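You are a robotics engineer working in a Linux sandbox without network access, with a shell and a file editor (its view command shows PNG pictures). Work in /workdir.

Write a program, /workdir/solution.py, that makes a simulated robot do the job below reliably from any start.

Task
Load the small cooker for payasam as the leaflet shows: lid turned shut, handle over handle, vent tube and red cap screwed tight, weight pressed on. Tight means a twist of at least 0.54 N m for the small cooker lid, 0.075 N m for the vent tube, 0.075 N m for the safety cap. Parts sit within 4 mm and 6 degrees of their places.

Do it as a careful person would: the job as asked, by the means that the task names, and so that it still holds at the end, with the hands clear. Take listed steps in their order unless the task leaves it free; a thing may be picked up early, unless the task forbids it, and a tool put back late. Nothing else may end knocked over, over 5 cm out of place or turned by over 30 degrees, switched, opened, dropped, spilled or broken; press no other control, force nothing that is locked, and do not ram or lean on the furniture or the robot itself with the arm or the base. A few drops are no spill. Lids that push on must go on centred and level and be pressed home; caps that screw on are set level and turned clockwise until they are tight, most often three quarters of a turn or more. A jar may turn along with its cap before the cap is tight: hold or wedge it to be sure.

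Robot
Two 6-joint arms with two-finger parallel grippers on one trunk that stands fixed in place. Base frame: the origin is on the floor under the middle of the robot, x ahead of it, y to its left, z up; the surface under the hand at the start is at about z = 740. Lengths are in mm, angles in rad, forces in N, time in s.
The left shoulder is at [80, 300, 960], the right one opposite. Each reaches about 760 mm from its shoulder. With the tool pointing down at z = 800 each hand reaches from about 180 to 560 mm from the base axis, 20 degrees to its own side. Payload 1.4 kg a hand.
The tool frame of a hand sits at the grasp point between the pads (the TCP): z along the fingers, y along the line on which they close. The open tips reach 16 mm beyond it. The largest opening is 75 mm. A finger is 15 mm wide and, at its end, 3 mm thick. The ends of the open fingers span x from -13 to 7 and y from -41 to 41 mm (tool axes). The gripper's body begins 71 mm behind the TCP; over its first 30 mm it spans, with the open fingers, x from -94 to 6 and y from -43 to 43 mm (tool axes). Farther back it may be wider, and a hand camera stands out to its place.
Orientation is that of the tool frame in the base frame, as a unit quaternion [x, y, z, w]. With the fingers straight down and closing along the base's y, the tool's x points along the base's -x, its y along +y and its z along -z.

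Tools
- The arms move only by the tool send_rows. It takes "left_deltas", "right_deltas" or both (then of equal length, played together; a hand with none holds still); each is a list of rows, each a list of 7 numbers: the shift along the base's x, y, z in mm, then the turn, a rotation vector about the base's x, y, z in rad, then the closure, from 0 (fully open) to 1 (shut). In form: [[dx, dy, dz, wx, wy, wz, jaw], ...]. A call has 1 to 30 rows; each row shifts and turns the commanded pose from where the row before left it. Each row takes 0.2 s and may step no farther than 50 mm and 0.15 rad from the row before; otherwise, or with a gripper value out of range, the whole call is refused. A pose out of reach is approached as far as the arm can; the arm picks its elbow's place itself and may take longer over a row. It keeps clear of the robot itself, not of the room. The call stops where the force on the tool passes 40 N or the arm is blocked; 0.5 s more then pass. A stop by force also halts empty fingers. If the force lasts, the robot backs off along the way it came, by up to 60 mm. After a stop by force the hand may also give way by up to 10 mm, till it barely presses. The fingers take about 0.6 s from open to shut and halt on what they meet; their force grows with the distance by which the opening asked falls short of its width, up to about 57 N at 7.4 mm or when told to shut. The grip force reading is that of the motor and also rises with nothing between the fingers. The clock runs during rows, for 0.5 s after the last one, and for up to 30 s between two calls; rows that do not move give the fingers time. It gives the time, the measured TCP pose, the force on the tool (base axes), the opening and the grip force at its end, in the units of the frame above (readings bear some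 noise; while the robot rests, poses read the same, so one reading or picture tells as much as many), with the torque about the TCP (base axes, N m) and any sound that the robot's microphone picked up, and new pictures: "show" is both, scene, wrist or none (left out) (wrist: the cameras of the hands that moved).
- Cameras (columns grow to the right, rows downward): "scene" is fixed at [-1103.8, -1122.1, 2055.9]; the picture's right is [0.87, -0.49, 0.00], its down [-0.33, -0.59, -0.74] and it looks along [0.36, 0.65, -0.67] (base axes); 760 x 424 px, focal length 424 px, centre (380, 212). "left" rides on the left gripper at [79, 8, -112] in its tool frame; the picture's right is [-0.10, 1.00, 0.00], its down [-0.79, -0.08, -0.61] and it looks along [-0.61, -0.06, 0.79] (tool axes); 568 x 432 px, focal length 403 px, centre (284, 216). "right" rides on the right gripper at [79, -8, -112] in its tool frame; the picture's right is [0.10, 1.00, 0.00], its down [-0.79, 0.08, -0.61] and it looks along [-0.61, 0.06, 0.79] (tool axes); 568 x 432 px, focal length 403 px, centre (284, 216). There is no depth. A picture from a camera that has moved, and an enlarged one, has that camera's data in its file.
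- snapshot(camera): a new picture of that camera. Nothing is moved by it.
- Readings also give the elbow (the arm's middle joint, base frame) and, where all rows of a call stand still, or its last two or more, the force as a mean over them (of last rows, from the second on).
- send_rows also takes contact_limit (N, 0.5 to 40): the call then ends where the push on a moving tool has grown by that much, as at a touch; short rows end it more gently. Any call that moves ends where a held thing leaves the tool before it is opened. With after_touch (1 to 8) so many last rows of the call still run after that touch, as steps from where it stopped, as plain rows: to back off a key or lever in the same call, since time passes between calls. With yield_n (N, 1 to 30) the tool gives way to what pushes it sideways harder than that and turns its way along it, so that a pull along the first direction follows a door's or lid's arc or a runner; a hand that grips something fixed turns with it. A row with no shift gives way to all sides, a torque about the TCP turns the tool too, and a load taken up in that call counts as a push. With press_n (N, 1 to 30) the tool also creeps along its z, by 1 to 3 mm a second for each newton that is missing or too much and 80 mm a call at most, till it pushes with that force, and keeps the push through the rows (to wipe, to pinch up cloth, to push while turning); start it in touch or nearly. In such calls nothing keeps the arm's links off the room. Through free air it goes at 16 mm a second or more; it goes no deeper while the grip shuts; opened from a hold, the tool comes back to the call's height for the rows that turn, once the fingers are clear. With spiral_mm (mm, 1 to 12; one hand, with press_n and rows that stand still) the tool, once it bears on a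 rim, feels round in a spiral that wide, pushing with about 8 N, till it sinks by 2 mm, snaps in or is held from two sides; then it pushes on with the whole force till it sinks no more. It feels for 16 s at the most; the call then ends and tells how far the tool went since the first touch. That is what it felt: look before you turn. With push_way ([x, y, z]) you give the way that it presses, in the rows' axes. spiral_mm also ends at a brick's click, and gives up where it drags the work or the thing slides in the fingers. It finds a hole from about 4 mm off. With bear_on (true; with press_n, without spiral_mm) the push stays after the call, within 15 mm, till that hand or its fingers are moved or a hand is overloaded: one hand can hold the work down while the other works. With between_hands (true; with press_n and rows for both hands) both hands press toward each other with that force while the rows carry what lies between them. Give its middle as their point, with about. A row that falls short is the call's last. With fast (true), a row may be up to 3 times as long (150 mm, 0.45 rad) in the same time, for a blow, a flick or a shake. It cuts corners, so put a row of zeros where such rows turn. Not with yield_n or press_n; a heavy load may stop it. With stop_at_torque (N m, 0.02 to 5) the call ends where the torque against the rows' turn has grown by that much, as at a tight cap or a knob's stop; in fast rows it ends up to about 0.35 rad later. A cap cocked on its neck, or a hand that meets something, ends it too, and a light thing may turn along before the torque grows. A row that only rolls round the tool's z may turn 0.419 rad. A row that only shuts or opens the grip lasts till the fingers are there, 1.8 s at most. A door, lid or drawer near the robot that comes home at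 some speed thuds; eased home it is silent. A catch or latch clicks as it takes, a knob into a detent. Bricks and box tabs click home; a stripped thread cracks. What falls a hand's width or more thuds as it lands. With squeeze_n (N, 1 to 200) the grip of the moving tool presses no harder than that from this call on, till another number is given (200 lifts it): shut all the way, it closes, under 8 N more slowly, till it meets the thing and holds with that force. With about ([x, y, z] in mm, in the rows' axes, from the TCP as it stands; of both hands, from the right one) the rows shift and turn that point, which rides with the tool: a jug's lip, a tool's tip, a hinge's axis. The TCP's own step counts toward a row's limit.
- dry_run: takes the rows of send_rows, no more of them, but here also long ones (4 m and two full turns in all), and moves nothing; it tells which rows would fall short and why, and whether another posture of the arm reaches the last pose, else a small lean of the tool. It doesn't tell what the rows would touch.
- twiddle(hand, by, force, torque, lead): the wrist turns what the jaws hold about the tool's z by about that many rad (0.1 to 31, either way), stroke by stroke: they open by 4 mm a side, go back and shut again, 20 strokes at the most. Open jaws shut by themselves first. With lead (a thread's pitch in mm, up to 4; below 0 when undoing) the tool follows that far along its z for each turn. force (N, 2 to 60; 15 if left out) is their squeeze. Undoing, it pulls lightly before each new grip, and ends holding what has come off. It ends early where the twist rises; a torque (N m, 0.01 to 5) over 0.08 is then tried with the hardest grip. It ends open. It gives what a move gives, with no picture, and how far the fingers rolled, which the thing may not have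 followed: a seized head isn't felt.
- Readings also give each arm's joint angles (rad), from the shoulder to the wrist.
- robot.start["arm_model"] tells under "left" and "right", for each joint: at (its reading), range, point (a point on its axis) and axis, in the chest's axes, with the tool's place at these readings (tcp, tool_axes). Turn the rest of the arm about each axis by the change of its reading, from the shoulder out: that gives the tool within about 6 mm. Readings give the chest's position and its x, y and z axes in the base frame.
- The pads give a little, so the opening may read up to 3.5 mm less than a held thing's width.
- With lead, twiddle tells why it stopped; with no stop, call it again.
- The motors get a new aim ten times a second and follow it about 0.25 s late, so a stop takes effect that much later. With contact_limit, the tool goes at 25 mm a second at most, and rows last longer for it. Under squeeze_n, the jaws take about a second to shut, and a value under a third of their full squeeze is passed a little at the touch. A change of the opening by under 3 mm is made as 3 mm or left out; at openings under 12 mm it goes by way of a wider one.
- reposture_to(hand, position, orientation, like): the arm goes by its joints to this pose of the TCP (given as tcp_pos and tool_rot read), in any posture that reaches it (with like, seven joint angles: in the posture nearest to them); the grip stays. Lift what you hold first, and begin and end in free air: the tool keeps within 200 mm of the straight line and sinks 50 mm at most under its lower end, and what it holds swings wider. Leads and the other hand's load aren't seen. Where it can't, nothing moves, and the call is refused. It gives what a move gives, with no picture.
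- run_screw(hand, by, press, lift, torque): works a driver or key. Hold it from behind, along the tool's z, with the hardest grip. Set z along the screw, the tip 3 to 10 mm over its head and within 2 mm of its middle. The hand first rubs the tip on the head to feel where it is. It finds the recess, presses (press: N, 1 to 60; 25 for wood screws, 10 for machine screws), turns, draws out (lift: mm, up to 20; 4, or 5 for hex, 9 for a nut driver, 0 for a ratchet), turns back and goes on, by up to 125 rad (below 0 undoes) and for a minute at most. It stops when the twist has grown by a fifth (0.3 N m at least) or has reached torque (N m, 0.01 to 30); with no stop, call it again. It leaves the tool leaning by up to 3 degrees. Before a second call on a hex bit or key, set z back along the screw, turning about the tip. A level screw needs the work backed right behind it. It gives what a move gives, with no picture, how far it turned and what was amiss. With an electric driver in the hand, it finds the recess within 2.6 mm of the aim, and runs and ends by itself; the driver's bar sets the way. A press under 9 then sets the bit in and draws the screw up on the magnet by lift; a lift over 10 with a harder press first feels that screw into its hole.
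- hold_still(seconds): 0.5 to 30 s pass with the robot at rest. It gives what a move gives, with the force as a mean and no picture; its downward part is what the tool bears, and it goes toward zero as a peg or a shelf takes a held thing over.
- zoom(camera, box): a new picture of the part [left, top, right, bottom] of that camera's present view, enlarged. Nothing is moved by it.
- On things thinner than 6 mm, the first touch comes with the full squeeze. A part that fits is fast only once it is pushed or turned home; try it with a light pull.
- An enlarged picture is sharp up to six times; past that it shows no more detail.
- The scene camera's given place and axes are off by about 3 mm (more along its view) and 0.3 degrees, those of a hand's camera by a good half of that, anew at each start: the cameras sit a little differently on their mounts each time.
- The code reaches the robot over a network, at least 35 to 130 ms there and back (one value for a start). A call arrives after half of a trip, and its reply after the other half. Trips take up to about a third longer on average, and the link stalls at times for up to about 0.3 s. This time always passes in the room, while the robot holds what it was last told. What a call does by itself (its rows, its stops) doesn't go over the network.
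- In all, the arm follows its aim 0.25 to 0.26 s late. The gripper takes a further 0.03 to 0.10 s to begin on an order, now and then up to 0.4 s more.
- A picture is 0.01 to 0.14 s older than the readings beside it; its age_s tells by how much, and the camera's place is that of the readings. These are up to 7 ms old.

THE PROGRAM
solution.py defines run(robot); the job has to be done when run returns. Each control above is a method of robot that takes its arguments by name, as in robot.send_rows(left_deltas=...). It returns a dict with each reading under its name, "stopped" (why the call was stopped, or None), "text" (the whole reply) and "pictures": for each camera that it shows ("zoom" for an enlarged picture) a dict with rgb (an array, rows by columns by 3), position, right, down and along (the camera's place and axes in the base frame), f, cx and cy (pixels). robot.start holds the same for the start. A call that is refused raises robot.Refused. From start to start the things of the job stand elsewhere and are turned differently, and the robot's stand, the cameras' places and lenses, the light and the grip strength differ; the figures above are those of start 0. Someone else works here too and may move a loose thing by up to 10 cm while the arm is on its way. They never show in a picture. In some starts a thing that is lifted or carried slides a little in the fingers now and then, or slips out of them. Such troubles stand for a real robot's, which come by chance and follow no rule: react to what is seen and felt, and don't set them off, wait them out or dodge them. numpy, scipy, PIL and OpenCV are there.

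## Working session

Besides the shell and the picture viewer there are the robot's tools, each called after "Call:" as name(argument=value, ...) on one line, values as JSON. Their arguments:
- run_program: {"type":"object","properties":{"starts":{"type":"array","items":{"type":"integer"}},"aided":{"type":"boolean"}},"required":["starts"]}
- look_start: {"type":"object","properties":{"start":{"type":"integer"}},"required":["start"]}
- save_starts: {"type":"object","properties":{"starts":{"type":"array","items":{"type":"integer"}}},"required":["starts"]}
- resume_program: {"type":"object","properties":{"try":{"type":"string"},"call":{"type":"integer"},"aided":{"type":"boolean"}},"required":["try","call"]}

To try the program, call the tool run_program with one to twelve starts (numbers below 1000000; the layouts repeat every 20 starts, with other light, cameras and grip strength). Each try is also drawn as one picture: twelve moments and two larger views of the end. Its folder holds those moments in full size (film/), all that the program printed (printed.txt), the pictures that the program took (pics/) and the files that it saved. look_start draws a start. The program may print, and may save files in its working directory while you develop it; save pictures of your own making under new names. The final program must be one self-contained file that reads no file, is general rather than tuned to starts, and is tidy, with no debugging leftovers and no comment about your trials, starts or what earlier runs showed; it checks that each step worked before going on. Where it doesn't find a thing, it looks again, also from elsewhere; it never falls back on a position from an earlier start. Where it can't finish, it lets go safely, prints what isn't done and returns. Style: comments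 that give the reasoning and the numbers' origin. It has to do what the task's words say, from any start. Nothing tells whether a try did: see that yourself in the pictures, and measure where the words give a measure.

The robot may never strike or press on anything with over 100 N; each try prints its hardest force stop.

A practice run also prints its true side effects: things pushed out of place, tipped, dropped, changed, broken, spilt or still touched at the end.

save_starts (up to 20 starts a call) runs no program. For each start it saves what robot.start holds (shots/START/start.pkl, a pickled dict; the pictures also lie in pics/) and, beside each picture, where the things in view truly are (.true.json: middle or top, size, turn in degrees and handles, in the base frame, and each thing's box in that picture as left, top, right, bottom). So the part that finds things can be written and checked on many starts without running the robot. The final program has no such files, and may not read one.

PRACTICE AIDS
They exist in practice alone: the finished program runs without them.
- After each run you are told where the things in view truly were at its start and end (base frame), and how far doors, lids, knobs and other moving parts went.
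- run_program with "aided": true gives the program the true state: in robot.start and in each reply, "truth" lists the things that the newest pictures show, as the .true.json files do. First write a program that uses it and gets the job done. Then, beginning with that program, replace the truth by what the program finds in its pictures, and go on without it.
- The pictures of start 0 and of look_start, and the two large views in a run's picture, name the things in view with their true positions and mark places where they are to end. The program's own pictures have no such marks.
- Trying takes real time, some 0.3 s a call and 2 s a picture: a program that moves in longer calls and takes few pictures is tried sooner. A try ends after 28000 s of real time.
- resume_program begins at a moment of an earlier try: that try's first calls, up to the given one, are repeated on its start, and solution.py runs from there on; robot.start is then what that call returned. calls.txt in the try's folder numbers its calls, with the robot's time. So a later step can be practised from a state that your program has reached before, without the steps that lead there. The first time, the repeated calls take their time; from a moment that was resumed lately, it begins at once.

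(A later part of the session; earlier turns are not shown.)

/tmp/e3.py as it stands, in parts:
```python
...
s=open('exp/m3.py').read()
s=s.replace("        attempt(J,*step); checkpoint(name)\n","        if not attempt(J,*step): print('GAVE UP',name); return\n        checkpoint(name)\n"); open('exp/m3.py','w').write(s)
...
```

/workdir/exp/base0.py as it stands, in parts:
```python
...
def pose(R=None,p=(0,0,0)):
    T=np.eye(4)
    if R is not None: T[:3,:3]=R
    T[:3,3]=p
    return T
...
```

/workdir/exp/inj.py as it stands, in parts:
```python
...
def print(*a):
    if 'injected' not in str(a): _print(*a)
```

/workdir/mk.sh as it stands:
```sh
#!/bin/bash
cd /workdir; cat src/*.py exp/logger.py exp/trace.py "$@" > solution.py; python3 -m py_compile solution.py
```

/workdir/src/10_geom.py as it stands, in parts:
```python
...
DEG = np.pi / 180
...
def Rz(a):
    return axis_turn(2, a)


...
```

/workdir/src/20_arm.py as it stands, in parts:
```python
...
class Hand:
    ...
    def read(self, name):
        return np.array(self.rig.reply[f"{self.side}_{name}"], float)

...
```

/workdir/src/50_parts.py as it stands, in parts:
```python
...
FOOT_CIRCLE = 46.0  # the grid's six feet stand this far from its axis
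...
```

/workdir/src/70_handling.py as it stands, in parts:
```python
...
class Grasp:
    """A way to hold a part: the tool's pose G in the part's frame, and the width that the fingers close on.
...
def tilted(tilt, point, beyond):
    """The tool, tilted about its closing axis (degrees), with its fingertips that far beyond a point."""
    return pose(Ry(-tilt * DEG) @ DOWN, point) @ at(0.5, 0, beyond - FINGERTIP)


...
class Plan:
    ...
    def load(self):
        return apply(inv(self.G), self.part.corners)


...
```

```bash
cd /workdir && cat src/70_handling.py
```

```text
# ---------------------------------------------------------------- grasps

HOVER = 45.0       # from this far above a grasp the camera sees the part and the fingers touch nothing
FINGERTIP = 16.4
SLANT = 53         # tilted by more degrees, the hand meets the table before its fingertips do
EMPTY = 0.4        # empty fingers shut to 0.0; the thinnest wall reads 0.8 or more


class Grasp:
    """A way to hold a part: the tool's pose G in the part's frame, and the width that the fingers close on.

    The hand may come askew by a turn about the place it grips; closing, it brings the part round.
    Where there is little to hold, it first aims deeper by press, so that the fingertips surely touch down.
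    slant is how far the tool may point off the vertical with it, in degrees.
    """

    def __init__(self, G, width, spare=21.0, squeeze=200, cost=0.0, skew=(0, 0, 0), press=0, slant=SLANT):
        self.G, self.width, self.opening, self.squeeze, self.cost = G, width, width + spare, squeeze, cost
        self.approach, self.press, self.slant = turned(G, skew, apply(G, UP * 12)), press, slant

    @property
    def swept(self):
        """Points that the fingertips pass as they close. They must catch nothing else, such as a tray's rim."""
        points = np.vstack([hand_balls(opening)[:, :3] for opening in (self.width + 3, (self.width + self.opening) / 2)])
        return points[points[:, 2] > 8]


def tilted(tilt, point, beyond):
    """The tool, tilted about its closing axis (degrees), with its fingertips that far beyond a point."""
    return pose(Ry(-tilt * DEG) @ DOWN, point) @ at(0.5, 0, beyond - FINGERTIP)


def pinches(radius, top, depth, width, tilts):
    """Grasps on a round wall from either side, with the fingers' lowest corner depth below its top."""
    grasps = []
    for tilt, side in zip(*grid_of(tilts, (1, -1))):
        R = Ry(-tilt * DEG) @ DOWN
        finger = hand_balls(width)[:, :3] @ R.T
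        x, _, z = finger[finger[:, 2].argmin()]
        grasps.append(Grasp(pose(R, (3 - x, side * radius, top - depth - z)), width, cost=tilt / 200))
    return grasps


def handle_grasps(places, height):
    """Grasps across a handle. Those with the camera facing the pot come first."""
    return [Grasp(pose(Rz(turn), (x, 0, height)) @ tilted(tilt, (0, 0, 0), 5.5), 30.0, cost=abs(tilt) / 100 + 0.2 * (turn == 0))
            for x, turn, tilt in zip(*grid_of(places, (0, np.pi), (-30, -15, 0, 10, 20, 30, 42)))]


def stud_grasps():
    """Grasps on the lid's middle stud, which is 22 mm from its centre of mass. From its handle the lid would swing down."""
    return [Grasp(pose(Rz(turn), UP * (BOSS_TOP + 7)) @ tilted(tilt, (0.05 * tilt, 0, 0), 6 - 0.08 * tilt), 7.8, 10,
                  cost=tilt / 60 + 0.2 * abs(np.cos(turn)), press=3)
            for turn, tilt in zip(*grid_of(np.arange(0, 360, 15) * DEG, (0, 12, 24, 35)))]


def foot_grasps(turns, tilts):
    """Grasps on a foot of the upturned grid, with the fingertips 1 mm over its plate."""
    return [Grasp(pose(Rz(turn * DEG), (FOOT_CIRCLE, 0, 15)) @ tilted(tilt, (0, 0, 0), 5 - max(0.06 * tilt, -0.03 * tilt)), 10.0, 18,
                  cost=abs(tilt) / 200 + 0.2 * abs(np.sin(turn * DEG)), press=2, slant=85)
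            for turn, tilt in zip(*grid_of(turns, tilts))]


def top_grasps(part, tilts=(0, 10, 20, 30), spare=16, offsets=(0,)):
    """Grasps on a small part from above, with the fingertips 2.5 mm over its underside.

    An offset draws the fingers' broad side back, for a part that stands close to something.
    """
    return [Grasp(tilted(tilt, (-offset, 0, 8.5), 6 - 0.05 * abs(tilt)), 2 * part.radius, spare, 20, abs(tilt) / 60 + offset / 10)
            for tilt, offset in zip(*grid_of(tilts, offsets))]


def side_grasps(part, height):
    """Grasps on a lying small part: across it at a height along its axis, or on its two ends."""
    grasps = []
    for beyond, skew in zip(*grid_of((7.4, 4.0, 1.5), (0, 15, -15, 28, -28))):
        options = dict(spare=14 + 0.5 * abs(skew), squeeze=25, cost=abs(skew) / 40 + ((7.4 - beyond) / 8) ** 2)
        grasps += [Grasp(tilted(angle * side, (0, 0, height), beyond), 2 * part.radius, skew=(skew * DEG, 0, 0), **options)
                   for angle, side in zip(*grid_of(np.arange(30, 151, 7.5), (1, -1)))]
        for side in (1, -1):
            G = pose(Rx(side * np.pi / 2), UP * part.height / 2) @ tilted(0, (0, 0, 0), beyond)
            grasps.append(Grasp(G, part.height, skew=(0, skew * DEG, 0), **options))
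    return grasps


def fingertips(way):
    """Tool poses, and their costs, at which the shut fingers stand on the origin and just reach it along way."""
    yaw, tilt, lean = grid_of(np.arange(0, 360, 15), (0, 10, 18, 26), (-16, -8, 0, 8, 16))
    R = Rz(yaw * DEG) @ Ry(-tilt * DEG) @ DOWN @ Rx(lean * DEG)
    points = hand_balls(0)[:, :3] @ R.swapaxes(1, 2)
    lowest = points[..., 2].min(1, keepdims=True)
    points = np.where(points[..., 2:] < lowest[..., None] + 7, points, np.nan)
    aside = np.cross(UP, way)
    foot = np.nanmax(points @ way, 1, keepdims=True) * way + np.nanmean(points @ aside, 1, keepdims=True) * aside + lowest * UP
    return pose(R, -foot), (tilt + np.abs(lean)) / 200


class Plan:
    """Which hand takes a part with which grasp, and the tool's poses at the pick and at the place."""

    def __init__(self, part, hand, grasp, pick, place, good):
        self.part, self.hand, self.grasp, self.pick, self.place, self.good = part, hand, grasp, pick, place, good
        self.G = grasp.G  # how the part really hangs in the fingers, once that has been seen

    @property
    def load(self):
        return apply(inv(self.G), self.part.corners)


def likeness(poses, T):
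    """How like T the poses are: 1 if the same, falling to 0.6 at 8 mm or 23 degrees from it, and 0 beyond."""
    return np.interp(np.abs((poses - T)[:, :3] * [20, 20, 20, 1]).max((1, 2)), (0, 8), (1, 0.6), right=0)


def best_descent(hand, poses, rise, things, need, ample, costs, slant=SLANT, **grip):
    """The best of the tool poses to come straight down to from rise above, and how good it is."""
    good = np.full(len(poses), -np.inf)
    sensible = (poses[:, 2, 2] < -np.cos(slant * DEG)) & (np.abs(poses[:, 2, 1]) < 0.45)
    if sensible.any():
        ways = np.stack([raised(poses[sensible], height) for height in np.linspace(0, rise, 2 + int(rise / 60))], 1)
        good[sensible] = merit(hand, ways, things, need, ample, **grip)
    good = good - costs
    return poses[good.argmax()], good.max()


def lower(hand, goal):
    """Comes down gently on goal unless something is in the way, and gives how far from it the tool ends.

    It goes in stages, each of which corrects the one before while the joints keep their sense of turning.
    Their friction can hold the tool up, or pass for a touch of 10 N, so a stage that fails gets a firmer try.
    """
    for height, step in (22, 8), (10, 4), (4, 3), (0, 2):
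        stage = raised(goal, height)
        if hand.tool[2, 3] > stage[2, 3] + 3 or height == 0:
            if all(hand.move(stage, step, contact_limit=limit) or hand.tool[2, 3] > stage[2, 3] + 4 for limit in (10, 18)):
                break
    return norm(gap(hand.tool, goal)[0])


# ---------------------------------------------------------------- picking and placing

class Handler:
    """Takes parts up and sets them down."""

    def __init__(self, table):
        self.table, self.rig = table, table.rig
        self.held = None       # the plan whose part is in the hand
        self.failed = []       # tool poses at which a grasp has failed

    def plan(self, part, grasps, targets, rise=HOVER, need=0.5, riders=(), untried=False, hover=HOVER):
        """The best plan to take a part to one of its target poses, or None.

        targets(hand, grasp) gives a stack of poses for the part and their costs. The hand comes down
        on the part from hover above, and there from rise above, where it keeps need mm off all other things.
        Picks like those that have failed come last; with untried they are left out, for a caller that has another way.
        """
        things, picks, best = self.table.things(part, *riders), [], None
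        own = [thing.body for thing in (part, *riders)] if part.handled else []
        for hand in self.rig.hands:
            for grasp in grasps:
                poses = part.T @ part.alike @ grasp.approach
                tried = sum(likeness(poses, T) for T in self.failed)
                costs = grasp.cost + np.where(untried and tried, np.inf, 2.5 * tried)
                if part.small:  # the fingers have to close level with the table
                    costs = costs + 4 * np.abs(poses[:, 2, 1])
                grip = dict(opening=grasp.opening, load=None if part.handled else grasp.swept)
                pick, good = best_descent(hand, poses, hover, things + own, 0.5, 4 if part.small else 8, costs, **grip)
                picks.append((pick, good, hand, grasp))
        for pick, good, hand, grasp in sorted(picks, key=lambda option: -option[1]):
            if good == -np.inf or (best and good + 2 <= best.good):
                break
            poses, costs = targets(hand, grasp)
            place, also = best_descent(hand, poses @ grasp.G, rise, things, need, need + 10, costs, grasp.slant,
                                       opening=grasp.width + 8)
            if good + 2 * also > (best.good if best else -np.inf):
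                best = Plan(part, hand, grasp, pick, place, good + 2 * also)
        return best

    def reach_for(self, plan):
        """Goes to the grasp and closes the fingers. It comes down only when two looks in a row agree."""
        hand, part = plan.hand, plan.part
        self.table.park(self.rig.other(hand))
        hand.open_to(plan.grasp.opening)
        self.failed.append(plan.pick)
        self.table.go(hand, raised(plan.pick, HOVER))
        relative, last = inv(part.T) @ plan.pick, None
        for _ in range(4):
            # On the cooker the lid's handle stands against the dark robot, so its body has to do.
            if not self.table.measure(part, hand.look(), 6.0 if last is None else 3.0, aslant=part in self.table.loaded):
                break
            plan.pick = part.T @ relative
            if last is not None and norm(plan.pick[:3, 3] - last) < 2.0:
                self.close_on(plan)
                self.failed.pop()
                return
            last = plan.pick[:3, 3]
            hand.move(raised(plan.pick, 24), 10)
            hand.settle(raised(plan.pick, 24), 1.0, 2)
        raise Trouble(f"the {part.name} is not where it was")

    def close_on(self, plan):
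        hand, part, grasp = plan.hand, plan.part, plan.grasp
        if lower(hand, plan.pick) > 4:
            raise Trouble(f"the fingers did not get down to the {part.name}")
        if grasp.press:
            hand.sink(grasp.press)
        if not max(EMPTY, grasp.width - 5) < hand.grip(grasp.squeeze) < grasp.width + 4:
            raise Trouble(f"the fingers did not close on the {part.name} as they should")

    def lift(self, plan, height):
        """Lifts the part that the fingers have closed on."""
        self.held, self.table.carried, from_table = plan, plan.part, plan.part not in self.table.loaded
        self.table.unload(plan.part)
        plan.hand.move(raised(plan.pick, height), 8)
        self.check_grip()
        if not plan.part.small:
            self.regard(plan.hand.look(), needed=from_table)

    def lift_out(self, plan, height, home):
        """Lifts the part out of the pot and puts it down at the tool pose home, as it does after any trouble on the way."""
        try:
            self.lift(plan, height)
        finally:
            plan.pick = home
        self.let_go()

    def fetch(self, plan):
        self.reach_for(plan)
        self.lift(plan, HOVER)

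    def check_grip(self):
        if self.held.hand.width < max(EMPTY, self.held.grasp.width - 6):
            raise Trouble(f"the {self.held.part.name} slipped out of the fingers")

    def regard(self, view, needed=True):
        """Notes how the held part hangs: it droops from a pinch, and may have slid.

        A wide search can stray onto edges behind the part, so narrow ones are tried as well.
        """
        plan, part, tips, fits = self.held, self.held.part, apply(view.tool, UP * 12), []
        for shift, turn in ((1.5, 3), (4, 7)) if part.small else ((3, 5), (1.5, 6), (1.5, 2.5), (7, 12)):
            turns = (turn, turn, 0.6 * turn * (not part.small))
            fits.append(fit_part(part, view, view.tool @ inv(plan.G), [shift] * 3, turns, tips, hidden_by([self.table.cooker])))
            if borne_out(fits[-1], 0.65):
                break
        found = max(fits, key=lambda found: found.support)
        if borne_out(found):
            part.T, plan.G = found.T, inv(found.T) @ view.tool
        elif needed:
            self.failed.append(plan.pick)
            raise Trouble(f"the {part.name} does not hang in the fingers as it should")

    def carry(self, hand, goal):
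        """Takes a hand, with the part that it may hold, to a tool pose. A pan has to stay level on the way."""
        if self.held is None:
            return self.table.go(hand, goal)
        part = self.held.part
        self.table.go(hand, goal, [part], self.held.load, self.held.G[2, :3] if part.face in ("yellow", "brown") else None)
        self.check_grip()

    def peek(self, hand, near):
        """Measures the cooker from a posture like the tool pose near, so that the arm errs alike in both.

        Right over the cooker the camera would look past it. So the hand stands back and aside
        until the cooker shows beside the fingers and their load. Under 0.4 of its rim is too little to go by.
        """
        table, cooker, load = self.table, self.table.cooker, self.held.load if self.held else None
        view = View(hand, hand.whole)  # only its geometry is used
        free = view.free.copy()
        if self.held:
            ahead = load[apply(inv(hand.mount), load)[:, 2] > 20]
            cv2.fillPoly(free, [cv2.convexHull(np.round(view.project(apply(view.tool, ahead))).astype(np.int32))], 0)
        back, side, up, yaw = grid_of(np.arange(0, 201, 40.0), np.arange(-150, 151, 50.0), (0, 45, 90),
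                                      np.arange(-60, 61, 20) * DEG)
        facing = bearing(near[:3, :3] @ hand.mount[:3, 2])
        poses = pose(Rz(yaw) @ near[:3, :3], near[:3, 3] + np.stack([-back, side, up], 1) @ Rz(facing).T)
        rim = apply(cooker.T, ring(87, COOKER_RIM, 12)[:, 0])
        share = sample(free, view.project(apply(view.tool @ inv(poses), rim))).mean(1)
        change = np.abs(hand.joints_for(poses) - hand.joints_for(near))[:, :5].sum(1)
        good = np.interp(share, (0, 0.4, 0.8), (-3.2, 1.2, 2.4)) - 0.4 * change - norm(poses[:, :3, 3] - near[:3, 3]) / 500
        if self.held:  # should the part slip, it is to fall well within the table's edge
            good -= np.clip(2 - inside(table.top, (poses @ inv(self.held.G))[:, :3, 3]) / 45, 0, 3)
        best = np.argsort(-good)[:200]
        good = good[best] + 0.5 * merit(hand, poses[best, None], table.things(table.carried), 12, 25, load=load)
        if good.max() == -np.inf:
            raise Trouble("the hand finds no place to look at the cooker from")
        self.carry(hand, poses[best[good.argmax()]])
        view = hand.look()
        if self.held:
            self.regard(view)
        if not table.measure(cooker, view, aslant=True):
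            raise Trouble("the cooker is not where it was")

    def set_down(self, goal, slack=8.5):
        """Lowers the held part to a tool pose and lets go."""
        hand, part, grasp = self.held.hand, self.held.part, self.held.grasp
        short = lower(hand, raised(goal, -1.0))
        self.check_grip()
        if short > slack:
            raise Trouble(f"the {part.name} met something on its way down")
        self.release(goal @ inv(grasp.G))

    def release(self, T):
        """Lets go of the held part, which then stands at the pose T."""
        hand, part = self.held.hand, self.held.part
        hand.open_to(hand.width + (16 if part.small or part.handled else 6))
        part.T, self.held, self.table.carried = T, None, None

    def rise(self, hand, height=HOVER):
        """Draws the fingers straight up, slowly at first."""
        heights = np.array([4, 8, 12, 16, *np.linspace(27, height, int(height / 15)), height])
        hand.follow(hand.within_reach(raised(hand.tool, heights[:, None])))

    def free_spots(self, hand, part, count):
        """Places with room round them that the hand can reach, 40 mm apart or more, and how good each is, in mm.

        The best lies as nearly as may be 370 mm from the shoulder that is nearest to the cooker: there that arm
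        is most agile. Only the best is sure to be level; the others may lie across a tray's rim.
        """
        table, places = self.table, MAP[::5, ::5].reshape(-1, 3)
        places = places[inside(table.top, places) > part.radius + 30]
        places = places + UP * table.floor(places)[:, None]
        others = table.things(part, *table.furniture) + FIXTURES[1:]
        room = np.min([distance(thing.solids, thing.T, places + UP * z) for thing in others for z in (10, 95)], 0) - part.radius
        own = SHOULDER[hand.side]
        away = places - (own if part.handled else min(SHOULDER.values(), key=lambda point: norm(point - table.cooker.place)))
        good = (np.minimum(room, 110) - 1000 * (room < 15) - np.abs(norm(away[:, :2]) - 370) - 0.1 * np.abs(away[:, 1])
                - 3 * np.maximum(norm((places - own)[:, :2]) - 500, 0))
        uneven, spots = np.abs(table.off_trays(places)) <= part.radius + 20, []
        while not spots or (len(spots) < count and good.max() > -600):
            best = (good - uneven * (100 if spots else 1e4)).argmax()
            spots.append((places[best], good[best] - 100 * uneven[best]))
            good[norm(places - places[best]) < 40] = -np.inf
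        return spots

    def free_spot(self, hand, part):
        return self.free_spots(hand, part, 1)[0]

    def shift(self, plan, **options):
        """Carries out a plan that ends on the table."""
        if plan is None:
            raise Trouble("no hand can take the part where it lies")
        part = plan.part
        self.fetch(plan)
        self.carry(plan.hand, raised(plan.place, HOVER))
        self.set_down(plan.place, **options)
        if part.small and part.T[2, 2] > 0.9:
            part.T = pose(p=[*part.place[:2], self.table.floor(part.place)])
        self.rise(plan.hand)

    def better_places(self, part, yaw=None):
        """The targets for a plan that takes a part to a free spot, turned toward yaw if that is given."""
        targets, others = {}, self.table.things(part, *self.table.furniture) + FIXTURES[1:]
        for hand in self.rig.hands:
            spot, good = self.free_spot(hand, part)
            poses = pose(p=spot) @ SPIN
            room = np.min([distance(thing.solids, thing.T, apply(poses, part.corners)).min(1) for thing in others], 0)
            turn = 0 if yaw is None else np.abs(wrap(bearing(poses[:, :3, 0]) - yaw))
            targets[hand] = poses, np.where(room > 10, 0.5 * turn + (110 - good) / 200, np.inf)
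        return lambda hand, grasp: targets[hand]

    def bring_closer(self, part, grasps, yaw=None):
        """Sets a part that lies awkwardly down again at a better place."""
        self.shift(self.plan(part, grasps, self.better_places(part, yaw)))

    def tip_over(self, part):
        """Tips the upturned grid onto its feet and gives its place then, or failing that lays it down to be tipped next.

        No hand can follow it all the way round. So it is stood on its edge, 20 degrees or more past upright, and let go.
        """
        slopes, spots, on_edge = np.array([70, 62, 54]), {}, {}
        leaning = (SPIN[:, None] @ at(part.radius) @ pose(Ry((slopes - 180) * DEG)) @ at(part.radius, 0, -9)).reshape(-1, 4, 4)
        for hand in self.rig.hands:
            spots[hand] = self.free_spots(hand, part, 12)
            on_edge[hand] = (np.concatenate([shifted(leaning, spot) for spot, _ in spots[hand]]),
                             np.concatenate([np.tile(slopes / 100, len(SPIN)) + (110 - good) / 600 for _, good in spots[hand]]))
        aslant = foot_grasps((-25, 0, 25), (-38, -32, -24)) + foot_grasps((140, 160, 180, 200, 220), (32, 40, 48))

        def tipping(T):
            there = copy(part)
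            there.T = T
            return self.plan(there, aslant, lambda hand, grasp: on_edge[hand], need=12, riders=[part], untried=True)

        plan, place = tipping(part.T), None
        if plan:
            edge = apply(plan.place @ inv(plan.grasp.G), [(-part.radius, 0, 9), (0, 0, 9)])
            plan.part, place = part, edge[0] + part.radius * unit((edge[1] - edge[0]) * [1, 1, 0])
        else:
            lies = [pose(Rz(yaw * DEG), spot) for own in spots.values() for spot, _ in own[:5] for yaw in (0, 30)]
            costs = np.repeat([3 - then.good if then else np.inf for then in map(tipping, lies)], len(part.alike)) / 2
            poses = np.concatenate([T @ part.alike for T in lies])
            plan = self.plan(part, foot_grasps(np.arange(0, 360, 30), (-20, 0, 20, 35)), lambda hand, grasp: (poses, costs))
        self.shift(plan, slack=17)  # it may come down on a tray's rim, which is 12 mm high
        return place

    def stand_up(self, part, height):
        """Turns a lying part upright, or failing that lays it down so that it can be stood up next.

        The hand can tilt by some 45 degrees, once at the pick and once at the place. The part may be
        let go leaning by up to 20 degrees: it would topple only beyond 40.
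        """
        spots = {hand: self.free_spot(hand, part)[0] for hand in self.rig.hands}
        leans = np.array([0, 7, 14, 20])

        def upright(hand, grasp):
            side = np.sign(grasp.G[0, 2])
            leaning = [turned(at(), [0, side * lean * DEG, 0], np.array([side * part.radius, 0, 0])) for lean in leans]
            return np.concatenate([pose(p=spots[hand]) @ SPIN @ T for T in leaning]), np.repeat(leans / 60, len(SPIN))

        grasps = side_grasps(part, height)
        square = [grasp for grasp in grasps if grasp.width == 2 * part.radius and grasp.cost < 0.6 and grasp.G[2, 2] < -0.3]
        plan = self.plan(part, square, upright, 30, untried=True)
        if plan is None:
            now, spot = part.T, spots[min(self.rig.hands, key=lambda hand: norm(part.place - SHOULDER[hand.side]))]
            poses, costs, present = [], [], min(part.lies, key=lambda lie: abs(np.cos(lie * DEG) - now[2, 2]))
            for yaw, lie in zip(*grid_of(np.arange(0, 360, 40) * DEG, np.unique([90, present]) * DEG)):
                part.T = resting(part, pose(Rz(yaw) @ Ry(lie), spot) @ at(z=-part.height / 2), spot + UP, spot[2])
                then = self.plan(part, square, upright, 30, untried=True)
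                poses.extend(part.T @ SPIN)
                costs.extend([-0.3 * then.good if then else 3.0] * len(SPIN))
            part.T, poses, costs = now, np.array(poses), 1 + np.array(costs)
            plan = self.plan(part, grasps, lambda hand, grasp: (poses, costs + 4 * np.abs((poses @ grasp.G)[:, 2, 1])), 30)
        self.shift(plan)

    def let_go(self):
        """After trouble: puts back what is still held, and takes the hands up and away."""
        plan = self.held
        if plan and plan.hand.width > EMPTY:
            self.clear_off(plan.hand)
            self.carry(plan.hand, raised(plan.pick, HOVER))
            self.set_down(plan.pick, slack=HOVER)
            plan.part.T = plan.pick @ inv(plan.grasp.G)
        elif plan:  # it has fallen, and is first sought beneath the hand
            was, now = plan.pick @ inv(plan.grasp.G), plan.hand.tool @ inv(plan.G)
            plan.part.T = pose(Rz(bearing(now[:3, 1]) - bearing(was[:3, 1])) @ was[:3, :3], [*now[:2, 3], was[2, 3]])
        self.held = self.table.carried = None
        for hand in self.rig.hands:
            if hand.jaw == 1:
                hand.open_to(hand.width + 8)
            self.clear_off(hand)

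    def clear_off(self, hand):
        """Lifts a hand straight up until it is free of everything."""
        way = np.array([hand.tool, *hand.within_reach(raised(hand.tool, np.arange(8, 180, 8.0)[:, None]))])
        free = clearance(hand, way, self.table.things(self.table.carried), load=self.held.load if self.held else None) > 20
        hand.follow(way[1:free.argmax() + 1 if free.any() else None])
```

```bash
cd /workdir && cat src/90_run.py; cat exp/inj.py; cat exp/m3.py; awk 'length>132 {print FILENAME": "FNR}' src/*.py
```

```text
# ---------------------------------------------------------------- the run

TRIES = 8


def attempt(job, step, *arguments):
    """Does a step and tells whether it worked. After trouble it lets go and begins again, with a fresh look.

    A picture with next to nothing in it can make a fit fail in its numbers, which is trouble like any other.
    """
    for count in range(TRIES + 2):  # the last rounds only let go
        try:
            if count:
                job.handler.let_go()
            if count >= TRIES:
                break
            if count in (2, 4, 6) and job.table.top is not None:
                job.table.look_round()
            step(*arguments)
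            return True
        except (Trouble, job.rig.robot.Refused, ValueError, IndexError, cv2.error) as trouble:
            print(f"Trouble: {trouble}.")
            job.table.shun()
    return False


def run(robot):
    job = Job(robot)
    steps = [("find the parts", job.table.survey),
             *((f"put the {part.name} in place", job.load, part) for part in job.layers),
             ("turn the lid shut", job.close_lid),
             ("screw on the vent tube", job.screw_on, job.vent),
             ("screw on the red cap", job.screw_on, job.cap),
             ("press on the weight", job.press_on, job.weight),
             ("take the hands clear", job.table.park, *job.rig.hands)]
    while steps and attempt(job, *steps[0][1:]):
        steps.pop(0)
    print("Not done: " + "; ".join(step[0] for step in steps) + "." if steps else "Done.")

UNTIL='lid'; TRIES=14
QUOTA={'grid':3,'pan cover':2,'gasket':4,'lid':2}
_go=Table.go
def go(s,hand,goal,without=(),load=None,upright=None):
    held=DEV['J'].handler.held; rng=DEV.setdefault('rng',np.random.default_rng(int(abs(hand.tool[0,3])*1000)))
    if not held or QUOTA.get(held.part.name,0)<=0 or any(f.function=='let_go' for f in _inspect.stack()) or (any(f.function=='peek' for f in _inspect.stack()) and rng.random()<.4):
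        return _go(s,hand,goal,without,load,upright)
    QUOTA[held.part.name]-=1
    path=[T for leg in route(hand,goal,s.things(*without),load,upright) for T in (*leg,leg[-1])]
    k=int(rng.integers(1,len(path))); hand.follow(path[:k]); z=hand.tool[:3,3]-s.cooker.place
    hand.open_to(hand.width+25); hand.send(hand.rest(6)); hand.grip()
    say('INJECT',held.part.name,'at',z.round(),tell(held.part.name))
    raise Trouble('injected')
Table.go=go
_print=print
def print(*a):
    if 'injected' not in str(a): _print(*a)

wrapf(Hand,'sink',lambda r,h,d:say(' sink',d,round(r,1),h.force))
wrapf(Job,'see_lid',lambda r,s:say('see_lid',r,f'apart{wrap(s.lid.yaw-s.cooker.yaw)/DEG:.1f}',tell('lid'),tell('cooker')))
wrapf(Job,'squeeze_handles',lambda r,s,l:say('squeeze',l,r))
wrapf(Job,'twist',lambda r,s,h,p,a:say('twist',p.name,round(a/DEG),'M',r,tell(p.name)))
wrapf(Job,'on_post',lambda r,s,p,v:say('on_post',p.name,r,tell(p.name),tell('cooker')))
@traced
def run(R):
    J=begin(R)
    steps=[(p.name,J.load,p) for p in J.layers]+[('lid',J.close_lid),('vent tube',J.screw_on,J.vent),('red cap',J.screw_on,J.cap),('weight',J.press_on,J.weight)]
    for name,*step in steps:
        if name in [p.name for p in J.table.loaded] or name in globals().get('SKIP',()): continue
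        if not attempt(J,*step): print('GAVE UP',name); return
        checkpoint(name)
        if name==globals().get('UNTIL'): break
    J.table.park(*J.rig.hands)
wrapf(Job,'see_handles',lambda r,s,h:say('see_handles',f'lid{s.lid.yaw/DEG:.1f} apart{s.apart/DEG:.1f}',tell('lid'),tell('cooker')))
src/70_handling.py: 61
```

```bash
cd /workdir && python3 - <<'E'
import sys; sys.path.insert(0,'tools')
p='src/70_handling.py'; s=open(p).read()
old='''    return [Grasp(pose(Rz(turn * DEG), (FOOT_CIRCLE, 0, 15)) @ tilted(tilt, (0, 0, 0), 5 - max(0.06 * tilt, -0.03 * tilt)), 10.0, 18,
                  cost=abs(tilt) / 200 + 0.2 * abs(np.sin(turn * DEG)), press=2, slant=85)'''
new='''    return [Grasp(pose(Rz(turn * DEG), (FOOT_CIRCLE, 0, 15)) @ tilted(tilt, (0, 0, 0), 5 - max(0.06 * tilt, -0.03 * tilt)),
                  10.0, 18, cost=abs(tilt) / 200 + 0.2 * abs(np.sin(turn * DEG)), press=2, slant=85)'''
assert old in s
open(p,'w').write(s.replace(old,new))
E
sed -i "s/^UNTIL=.*/UNTIL='grid'; TRIES=10/; s/^QUOTA=.*/QUOTA={'grid':3}/" exp/inj.py && head -3 exp/inj.py && ./mk.sh exp/inj.py exp/m3.py
```

```text
UNTIL='grid'; TRIES=10
QUOTA={'grid':3}
```

Call:
run_program(starts=[4,8,1,14], aided=true)

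```text
start 4: the program ran to its end; ended at 1018 s after 425 calls; force stops 0; side effects: sc grid was dropped, not set down; picture: runs/092_start4/film.png
truly, at the start (base frame, mm): small cooker middle [483.0, -162.0, 801.0], turned 180.0 degrees; cooker grid middle [550.0, 33.0, 753.0], turned 92.0 degrees; dal pan middle [410.0, -365.0, 762.0], turned 90.0 degrees; jaggery pan middle [560.0, -365.0, 762.0], turned 90.0 degrees; pan cover middle [390.0, 29.0, 757.0], turned 92.0 degrees; rubber gasket middle [485.0, -605.0, 749.0], turned 90.0 degrees; small cooker lid middle [464.0, 228.0, 769.0], turned -88.0 degrees; vent tube middle [718.0, -436.0, 750.0], turned 152.0 degrees; safety cap middle [353.0, -445.0, 751.0], turned -99.0 degrees; whistle weight middle [421.0, -466.0, 756.0], turned -176.0 degrees; green tray middle [466.0, 171.0, 746.0], turned -88.0 degrees; green tray middle [485.0, -505.0, 746.0], turned -90.0 degrees
truly, at the end (base frame, mm): small cooker middle [343.0, -110.0, 801.0], turned 139.0 degrees; dal pan middle [410.0, -365.0, 762.0], turned 90.0 degrees; jaggery pan middle [560.0, -365.0, 762.0], turned 90.0 degrees; pan cover middle [390.0, 29.0, 757.0], turned 92.0 degrees; rubber gasket middle [485.0, -605.0, 749.0], turned 90.0 degrees; small cooker lid middle [464.0, 228.0, 769.0], turned -88.0 degrees; vent tube middle [718.0, -436.0, 750.0], turned 152.0 degrees; safety cap middle [353.0, -445.0, 751.0], turned -99.0 degrees; whistle weight middle [421.0, -464.0, 757.0], turned 94.0 degrees; green tray middle [485.0, -505.0, 746.0], turned -90.0 degrees; green tray middle [466.0, 171.0, 746.0], turned -88.0 degrees

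start 8: the program ran to its end; ended at 882 s after 378 calls; force stops 0; side effects: none; picture: runs/092_start8/film.png
truly, at the start (base frame, mm): small cooker middle [505.0, -131.0, 801.0], turned 179.0 degrees; cooker grid middle [592.0, 79.0, 753.0], turned 95.0 degrees; dal pan middle [441.0, -322.0, 762.0], turned -97.0 degrees; jaggery pan middle [577.0, -302.0, 762.0], turned 2.0 degrees; pan cover middle [433.0, 66.0, 757.0], turned 95.0 degrees; rubber gasket middle [485.0, -555.0, 749.0], turned 90.0 degrees; small cooker lid middle [497.0, 269.0, 769.0], turned -85.0 degrees; vent tube middle [654.0, -491.0, 750.0], turned -23.0 degrees; safety cap middle [372.0, -535.0, 751.0], turned 83.0 degrees; whistle weight middle [310.0, -331.0, 752.0], turned -99.0 degrees; green tray middle [485.0, -455.0, 746.0], turned -90.0 degrees; green tray middle [502.0, 212.0, 746.0], turned -85.0 degrees
truly, at the end (base frame, mm): small cooker middle [340.0, -70.0, 801.0], turned 140.0 degrees; cooker grid middle [374.0, -95.0, 753.0], turned 5.0 degrees; dal pan middle [441.0, -322.0, 762.0], turned -97.0 degrees; jaggery pan middle [577.0, -302.0, 762.0], turned 2.0 degrees; pan cover middle [430.0, 76.0, 757.0], turned 92.0 degrees; rubber gasket middle [485.0, -555.0, 749.0], turned 90.0 degrees; small cooker lid middle [497.0, 269.0, 769.0], turned -85.0 degrees; vent tube middle [654.0, -491.0, 750.0], turned -23.0 degrees; safety cap middle [372.0, -535.0, 751.0], turned 83.0 degrees; whistle weight middle [310.0, -331.0, 752.0], turned -99.0 degrees; green tray middle [485.0, -455.0, 746.0], turned -90.0 degrees; green tray middle [502.0, 212.0, 746.0], turned -85.0 degrees

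start 1: the program ran to its end; ended at 1689 s after 685 calls; force stops 0; side effects: sc grid was dropped, not set down; picture: runs/092_start1/film.png
truly, at the start (base frame, mm): small cooker middle [495.0, -180.0, 801.0], turned -180.0 degrees; cooker grid middle [583.0, 10.0, 753.0], turned 86.0 degrees; dal pan middle [434.0, -368.0, 762.0], turned 92.0 degrees; jaggery pan middle [583.0, -362.0, 762.0], turned 92.0 degrees; pan cover middle [441.0, 6.0, 758.0], turned -5.0 degrees; rubber gasket middle [517.0, -605.0, 749.0], turned 92.0 degrees; small cooker lid middle [518.0, 212.0, 769.0], turned -94.0 degrees; vent tube middle [639.0, -457.0, 754.0], turned -116.0 degrees; safety cap middle [424.0, -448.0, 751.0], turned -3.0 degrees; whistle weight middle [402.0, -534.0, 756.0], turned 28.0 degrees; green tray middle [513.0, 156.0, 746.0], turned -94.0 degrees; green tray middle [513.0, -505.0, 746.0], turned -88.0 degrees
truly, at the end (base frame, mm): small cooker middle [335.0, -114.0, 801.0], turned 141.0 degrees; cooker grid middle [369.0, -139.0, 753.0], turned 108.0 degrees; dal pan middle [434.0, -368.0, 762.0], turned 92.0 degrees; jaggery pan middle [584.0, -362.0, 762.0], turned 92.0 degrees; pan cover middle [441.0, 6.0, 758.0], turned -5.0 degrees; rubber gasket middle [517.0, -605.0, 749.0], turned 92.0 degrees; small cooker lid middle [518.0, 212.0, 769.0], turned -94.0 degrees; vent tube middle [637.0, -456.0, 754.0], turned 155.0 degrees; safety cap middle [424.0, -448.0, 751.0], turned -3.0 degrees; whistle weight middle [401.0, -531.0, 756.0], turned 118.0 degrees; green tray middle [513.0, -505.0, 746.0], turned -88.0 degrees; green tray middle [513.0, 156.0, 746.0], turned -94.0 degrees
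Trouble: the right hand was stopped on its way (stopped in row 7 (right hand): the held thing left the tool; the commanded pose is now the measured one).
Trouble: the cooker is not where it was.

start 14: the program ran to its end; ended at 781 s after 322 calls; force stops 0; side effects: none; picture: runs/092_start14/film.png
truly, at the start (base frame, mm): small cooker middle [539.0, 12.0, 801.0], turned -180.0 degrees; cooker grid middle [622.0, 205.0, 753.0], turned 92.0 degrees; dal pan middle [460.0, -165.0, 762.0], turned 90.0 degrees; jaggery pan middle [610.0, -165.0, 762.0], turned 90.0 degrees; pan cover middle [462.0, 198.0, 757.0], turned 92.0 degrees; rubber gasket middle [535.0, -405.0, 749.0], turned 90.0 degrees; small cooker lid middle [533.0, 399.0, 769.0], turned -88.0 degrees; safety cap middle [414.0, -367.0, 751.0], turned 132.0 degrees; whistle weight middle [419.0, -289.0, 756.0], turned -3.0 degrees; green tray middle [535.0, -305.0, 746.0], turned -90.0 degrees; green tray middle [536.0, 342.0, 746.0], turned -88.0 degrees
truly, at the end (base frame, mm): small cooker middle [378.0, 34.0, 801.0], turned 142.0 degrees; cooker grid middle [412.0, 6.0, 753.0], turned -135.0 degrees; dal pan middle [460.0, -165.0, 762.0], turned 90.0 degrees; jaggery pan middle [610.0, -165.0, 762.0], turned 90.0 degrees; pan cover middle [462.0, 198.0, 757.0], turned 92.0 degrees; rubber gasket middle [535.0, -405.0, 749.0], turned 90.0 degrees; small cooker lid middle [533.0, 399.0, 769.0], turned -88.0 degrees; safety cap middle [414.0, -367.0, 751.0], turned 132.0 degrees; whistle weight middle [419.0, -289.0, 756.0], turned -3.0 degrees; green tray middle [536.0, 342.0, 746.0], turned -88.0 degrees; green tray middle [535.0, -305.0, 746.0], turned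 -90.0 degrees
```

```bash
cd /workdir && for s in 4 8 1 14; do echo == $s; ls runs/092_start$s | tr '\n' ' '; echo; grep -hE "INJECT|tip_over|fish|Trouble|checkpoint|GAVE" runs/092_start$s/log.txt runs/092_start$s/printed.txt 2>/dev/null| cut -c1-200; done; cat last.sh
```

```text
== 4
calls.txt film film.png log.pkl log.txt pics printed.txt solution.py 
# 95 INJECT grid at [ -7. -85. 213.] TRUE[  45.77 -146.99   23.  ] y-20 t156
# 196 INJECT grid at [169. -47. 191.] TRUE[143.77   7.01   0.  ] y-143 t0
# 272 INJECT grid at [154. -56. 221.] TRUE[235.77 -90.99   0.  ] y-107 t180
== 8
calls.txt film film.png log.pkl log.txt pics printed.txt solution.py 
# 91 INJECT grid at [147. 175. 154.] TRUE[198.29 178.45   4.  ] y90 t0
# 116 INJECT grid at [ 76. 166. 203.] TRUE[130.29 175.45  12.  ] y107 t9
# 194 INJECT grid at [  6.  51. 215.] TRUE[ 51.29 215.45  17.  ] y-150 t168
== 1
calls.txt film film.png log.pkl log.txt pics printed.txt solution.py 
# 98 INJECT grid at [ 47.  38. 226.] TRUE[-7.71 -3.55  4.  ] y-29 t180
# 219 INJECT grid at [ 62. -87. 241.] TRUE[  76.29 -145.55   23.  ] y-116 t157
# 372 INJECT grid at [127. -59. 203.] TRUE[ 82.29 -40.55 156.  ] y-50 t16
Trouble: the right hand was stopped on its way (stopped in row 7 (right hand): the held thing left the tool; the commanded pose is now the measured one).
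Trouble: the cooker is not where it was.
== 14
calls.txt film film.png log.pkl log.txt pics printed.txt solution.py 
# 100 INJECT grid at [  2.  72. 209.] TRUE[ 43.35 136.29  16.  ] y-127 t166
# 201 INJECT grid at [ 41. -16. 232.] TRUE[ 4.35 -5.71  4.  ] y-133 t0
#!/bin/bash
# last.sh RUN [from] [count] [width]
cd /workdir; grep '^#' runs/$1/log.txt | sed 's/  */ /g; s/\[ /[/g; s/ \]/]/g; s/^# //' | awk -v a=${2:-0} '$1+0>=a || $1!~/^[0-9]/' | head -${3:-80} | cut -c1-${4:-150}
```

View /workdir/runs/092_start4/film.png

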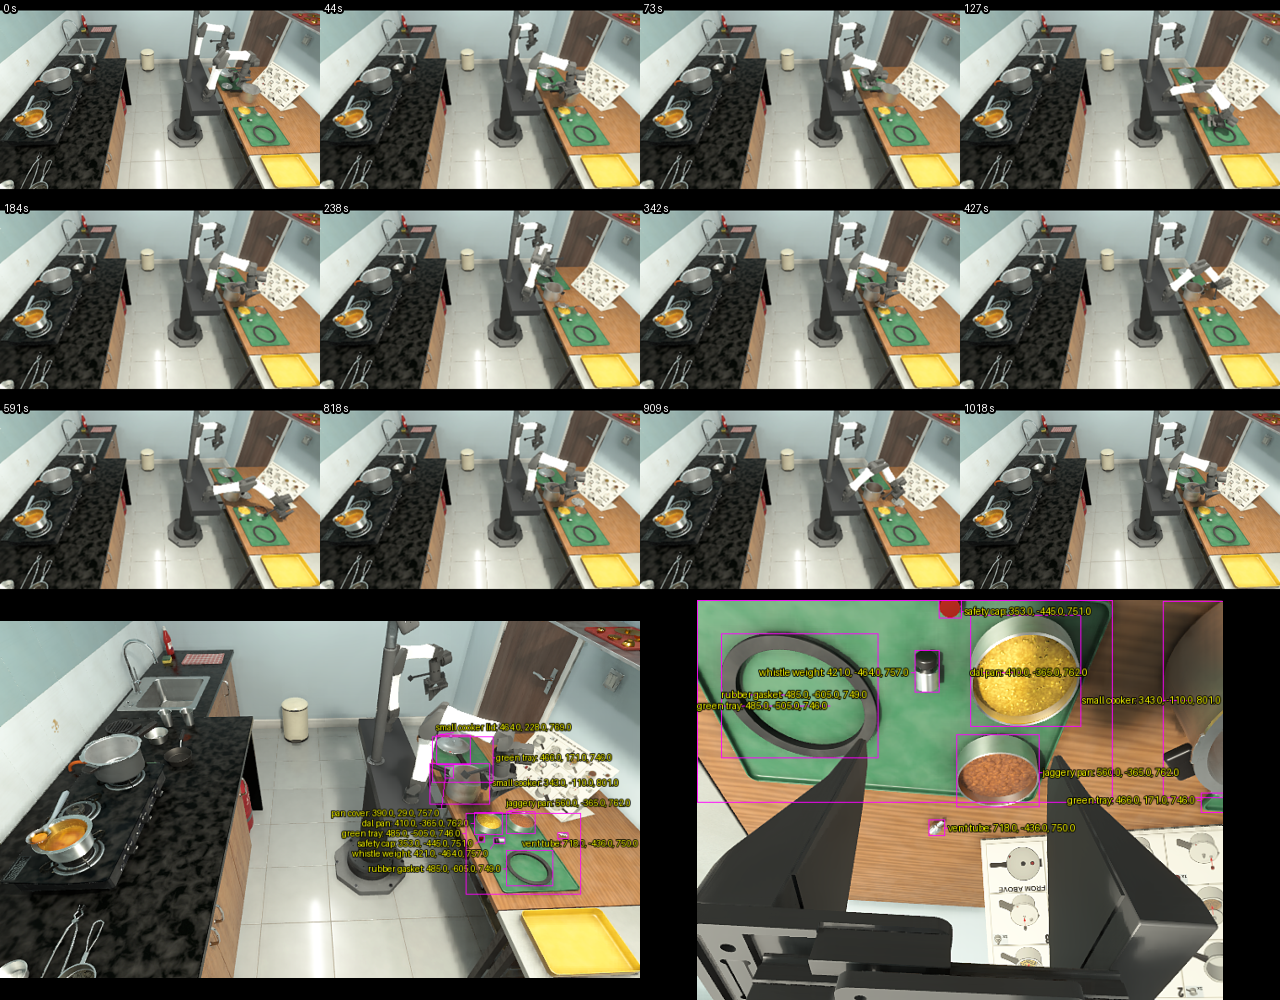

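```bash
cd /workdir && ./last.sh 092_start4 90 110 170 | grep -vE "measure|fit_|look" | head -70; grep -n "thud" runs/092_start4/log.txt runs/092_start4/calls.txt | cut -c1-160 | head
```

```text
91 fit regard grid r s0.96 n72 d[-4.16 9.55 -11.19] tilt9.5 err[1.85 4.01 0.38]
95 grip 0.0 [-0.2 0.4 -0.3]
95 INJECT grid at [-7. -85. 213.] TRUE[45.77 -146.99 23.] y-20 t156
95 TROUBLE injected
99 fit inspect grid r s0.11 n8 d[-0.99 -0.61 -0.95] tilt15.9 err[-43.67 148.03 -19.95]
99 fit inspect grid r s0.11 n8 d[-25.99 -14.42 9.29] tilt14.4 err[-68.66 134.21 -9.71]
99 inspect grid False
103 large grid None
103 large grid None
103 large grid None
103 large grid None
141 large grid None
141 large grid None
141 large grid None
141 large grid None
145 large upturned grid None
149 large upturned grid None
149 large upturned grid s0.68 err[2.64 -0.94 0.88]
153 plan upturned grid right 0.53 pick[436. -326. 808.] z[-0.14 0.24 -0.96] place[541. -134. 841.] z[0.17 0.94 -0.31] w10.0
164 lower 1.2 [-1.6 0.9 1.9]
165 sink 2 0.7 [-0.7 1. 1.9]
166 grip 9.9 [0. 0. 2.8]
174 lower 0.9 [-1.4 0. -0.8]
180 plan grid right 1.94 pick[573. -182. 768.] z[0.26 0.22 -0.94] place[416. -104. 795.] z[-0.06 0.4 -0.92] w3
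189 lower 1.9 [-3.3 -1.3 2.2]
190 grip 2.2 [-1.4 -0.6 4.4]
192 fit regard grid r s0.96 n72 d[9.03 5.13 -6.9] tilt3.9 err[4.95 2.46 1.35]
196 grip 0.0 [1.5 -0.2 -0.3]
196 INJECT grid at [169. -47. 191.] TRUE[143.77 7.01 0.] y-143 t0
196 TROUBLE injected
235 large cooker s0.80 err[1.9 1.57 -1.15]
235 large grid s0.96 err[-0.2 1.29 0.63]
235 large dal pan s0.84 err[1.85 2.22 -0.84]
235 large jaggery pan s0.86 err[0.75 1.47 0.45]
235 large pan cover s0.85 err[0.69 1.83 0.69]
235 large gasket s0.86 err[1.36 2.02 0.53]
235 large lid s0.77 err[3. -0.16 -1.47]
239 small vent tube s0.83 n204 tilt90 err [4.73 4.55 -0.07]
239 small weight
244 small weight s0.54 n106 tilt90 err [3.73 3.56 0.16]
248 small red cap s0.41 n59 tilt3 err [4.47 1.25 -2.01]
252 fit inspect grid r s0.05 n4 d[1.18 -1.53 6.13] tilt6.0 err[-139. -8.02 10.13]
252 fit inspect grid r s0.12 n8 d[-27.12 24.18 -2.16] tilt5.6 err[-167.3 17.7 1.84]
252 inspect grid False
256 plan grid right 1.94 pick[564. -173. 768.] z[0.26 0.22 -0.94] place[416. -105. 795.] z[-0.06 0.4 -0.92] w3
265 lower 2.0 [0.2 -0.5 1.2]
266 grip 1.8 [-3. -0.1 2.4]
268 fit regard grid r s0.96 n72 d[9.29 2.62 -11.25] tilt8.8 err[6.19 0.64 0.39]
272 grip 0.0 [3.1 0.7 1.5]
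272 INJECT grid at [154. -56. 221.] TRUE[235.77 -90.99 0.] y-107 t180
272 TROUBLE injected
276 fit inspect grid r s0.08 n6 d[-0.13 11.51 0.9] tilt4.6 err[-232.81 102.56 4.9]
276 fit inspect grid r s0.16 n10 d[-12.12 -45.06 2.49] tilt15.5 err[-244.79 46. 6.49]
276 inspect grid False
281 large grid None
281 large grid None
281 large grid None
281 large grid None
319 large grid None
319 large grid None
319 large grid None
319 large grid None
323 large upturned grid None
326 large upturned grid None
326 large upturned grid None
326 large upturned grid None
326 large upturned grid None
365 large upturned grid s0.69 err[0.48 1.53 2.07]
368 plan upturned grid right 0.52 pick[560. -238. 765.] z[0.63 0.14 -0.77] place[540. -135. 843.] z[-0. 0.94 -0.34] w10.0
377 lower 0.7 [-0.9 -1.1 0.8]
25:v3 unaided run 077: 232,233,234,237,255,256,259 OK by end truth (pics lost in restart); 250 FAILED (vent dropped, then 5x fingers met something); 233 4x 'cap no longer on stud'. v3 total 15/16
```

```bash
cd /workdir && sed -n 1,60p exp/logger.py | cut -c1-200; python3 - <<'E'
import pickle
L=pickle.load(open('runs/092_start4/log.pkl','rb'))
print(type(L),len(L)); 
x=L[5] if isinstance(L,list) else L
print(str(x)[:900])
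E
```

```text
import pickle, time as _time
class Logged:
    """dev only: records every call"""
    def __init__(s, robot):
        s._r=robot; s.start=robot.start; s.Refused=robot.Refused; s.log=[]; s.f=open('log.txt','w'); s.truth={}
        s.note_truth(robot.start)
    def note_truth(s,r):
        for t in r.get('truth') or []: s.truth[t['name']]=t
    def __getattr__(s,n):
        def call(**kw):
            r=getattr(s._r,n)(**kw); s.note_truth(r)
            s.log.append((n,kw,r))
            extra=[l for l in r['text'].split('\n') if not l.startswith(('left_','right_','chest','time','left joints','right joints')) and 'its own' not in l]
            h='left' if 'left_deltas' in kw or kw.get('hand')=='left' else 'right'
            if n not in('zoom','snapshot'):
                s.f.write(f"{len(s.log)} t{r.get('time')} {n} {h} {({k:(len(v) if k.endswith('deltas') else v) for k,v in kw.items()})} p{r.get(h+'_tcp_pos')} F{r.get(h+'_contact_force')} M{r.get(h+'_
            else: s.f.write(f"{len(s.log)} {n} {kw}\n")
            s.f.flush(); return r
        return call
    def say(s,*a): s.f.write('# '+' '.join(str(x) for x in a)+'\n'); s.f.flush()
    def save(s,extra=None): pickle.dump((s.start,s.log,extra),open('log.pkl','wb'))
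np.set_printoptions(suppress=True,precision=2,linewidth=200)
<class 'tuple'> 3
({'stopped': None, 'text': 'time: 0.0\nleft_tcp_pos: [307.2, 299.4, 1010.5]\nleft_tool_rot: [0.003, 1.0, -0.002, 0.001]\nleft_contact_force: [-0.6, 0.1, -0.9]\nleft_ft_torque: [-0.01, -0.01, 0.05]\nleft_gripper_width: 75.0\nleft_gripper_force: 0.0\nleft_joint angles: [0.002, 0.077, 0.0, 1.623, 1.44, 1.567, -0.003]\nleft_elbow: [100.1, 300.2, 1223.2]\nright_tcp_pos: [303.8, -253.2, 1011.0]\nright_tool_rot: [-0.002, 1.0, 0.002, 0.002]\nright_contact_force: [-0.3, -0.3, 0.0]\nright_ft_torque: [-0.01, 0.03, 0.0]\nright_gripper_width: 75.0\nright_gripper_force: 0.1\nright_joint angles: [0.161, 0.075, 0.0, 1.625, 1.44, 1.567, 0.157]\nright_elbow: [99.0, -293.8, 1223.1]\nchest position: [0.1, -0.1, 960.0]\nchest axes: [[1.0, 0.0004, 0.0], [-0.0004, 1.0, 0.0], [0.0, 0.0, 1.0]]', 'time': 0.0, 'left_tcp_pos': [307.2, 299.4, 1010.5], 'left_tool_rot': [0.003, 1.0, -0.002, 0.001], 'left_contact_force
```

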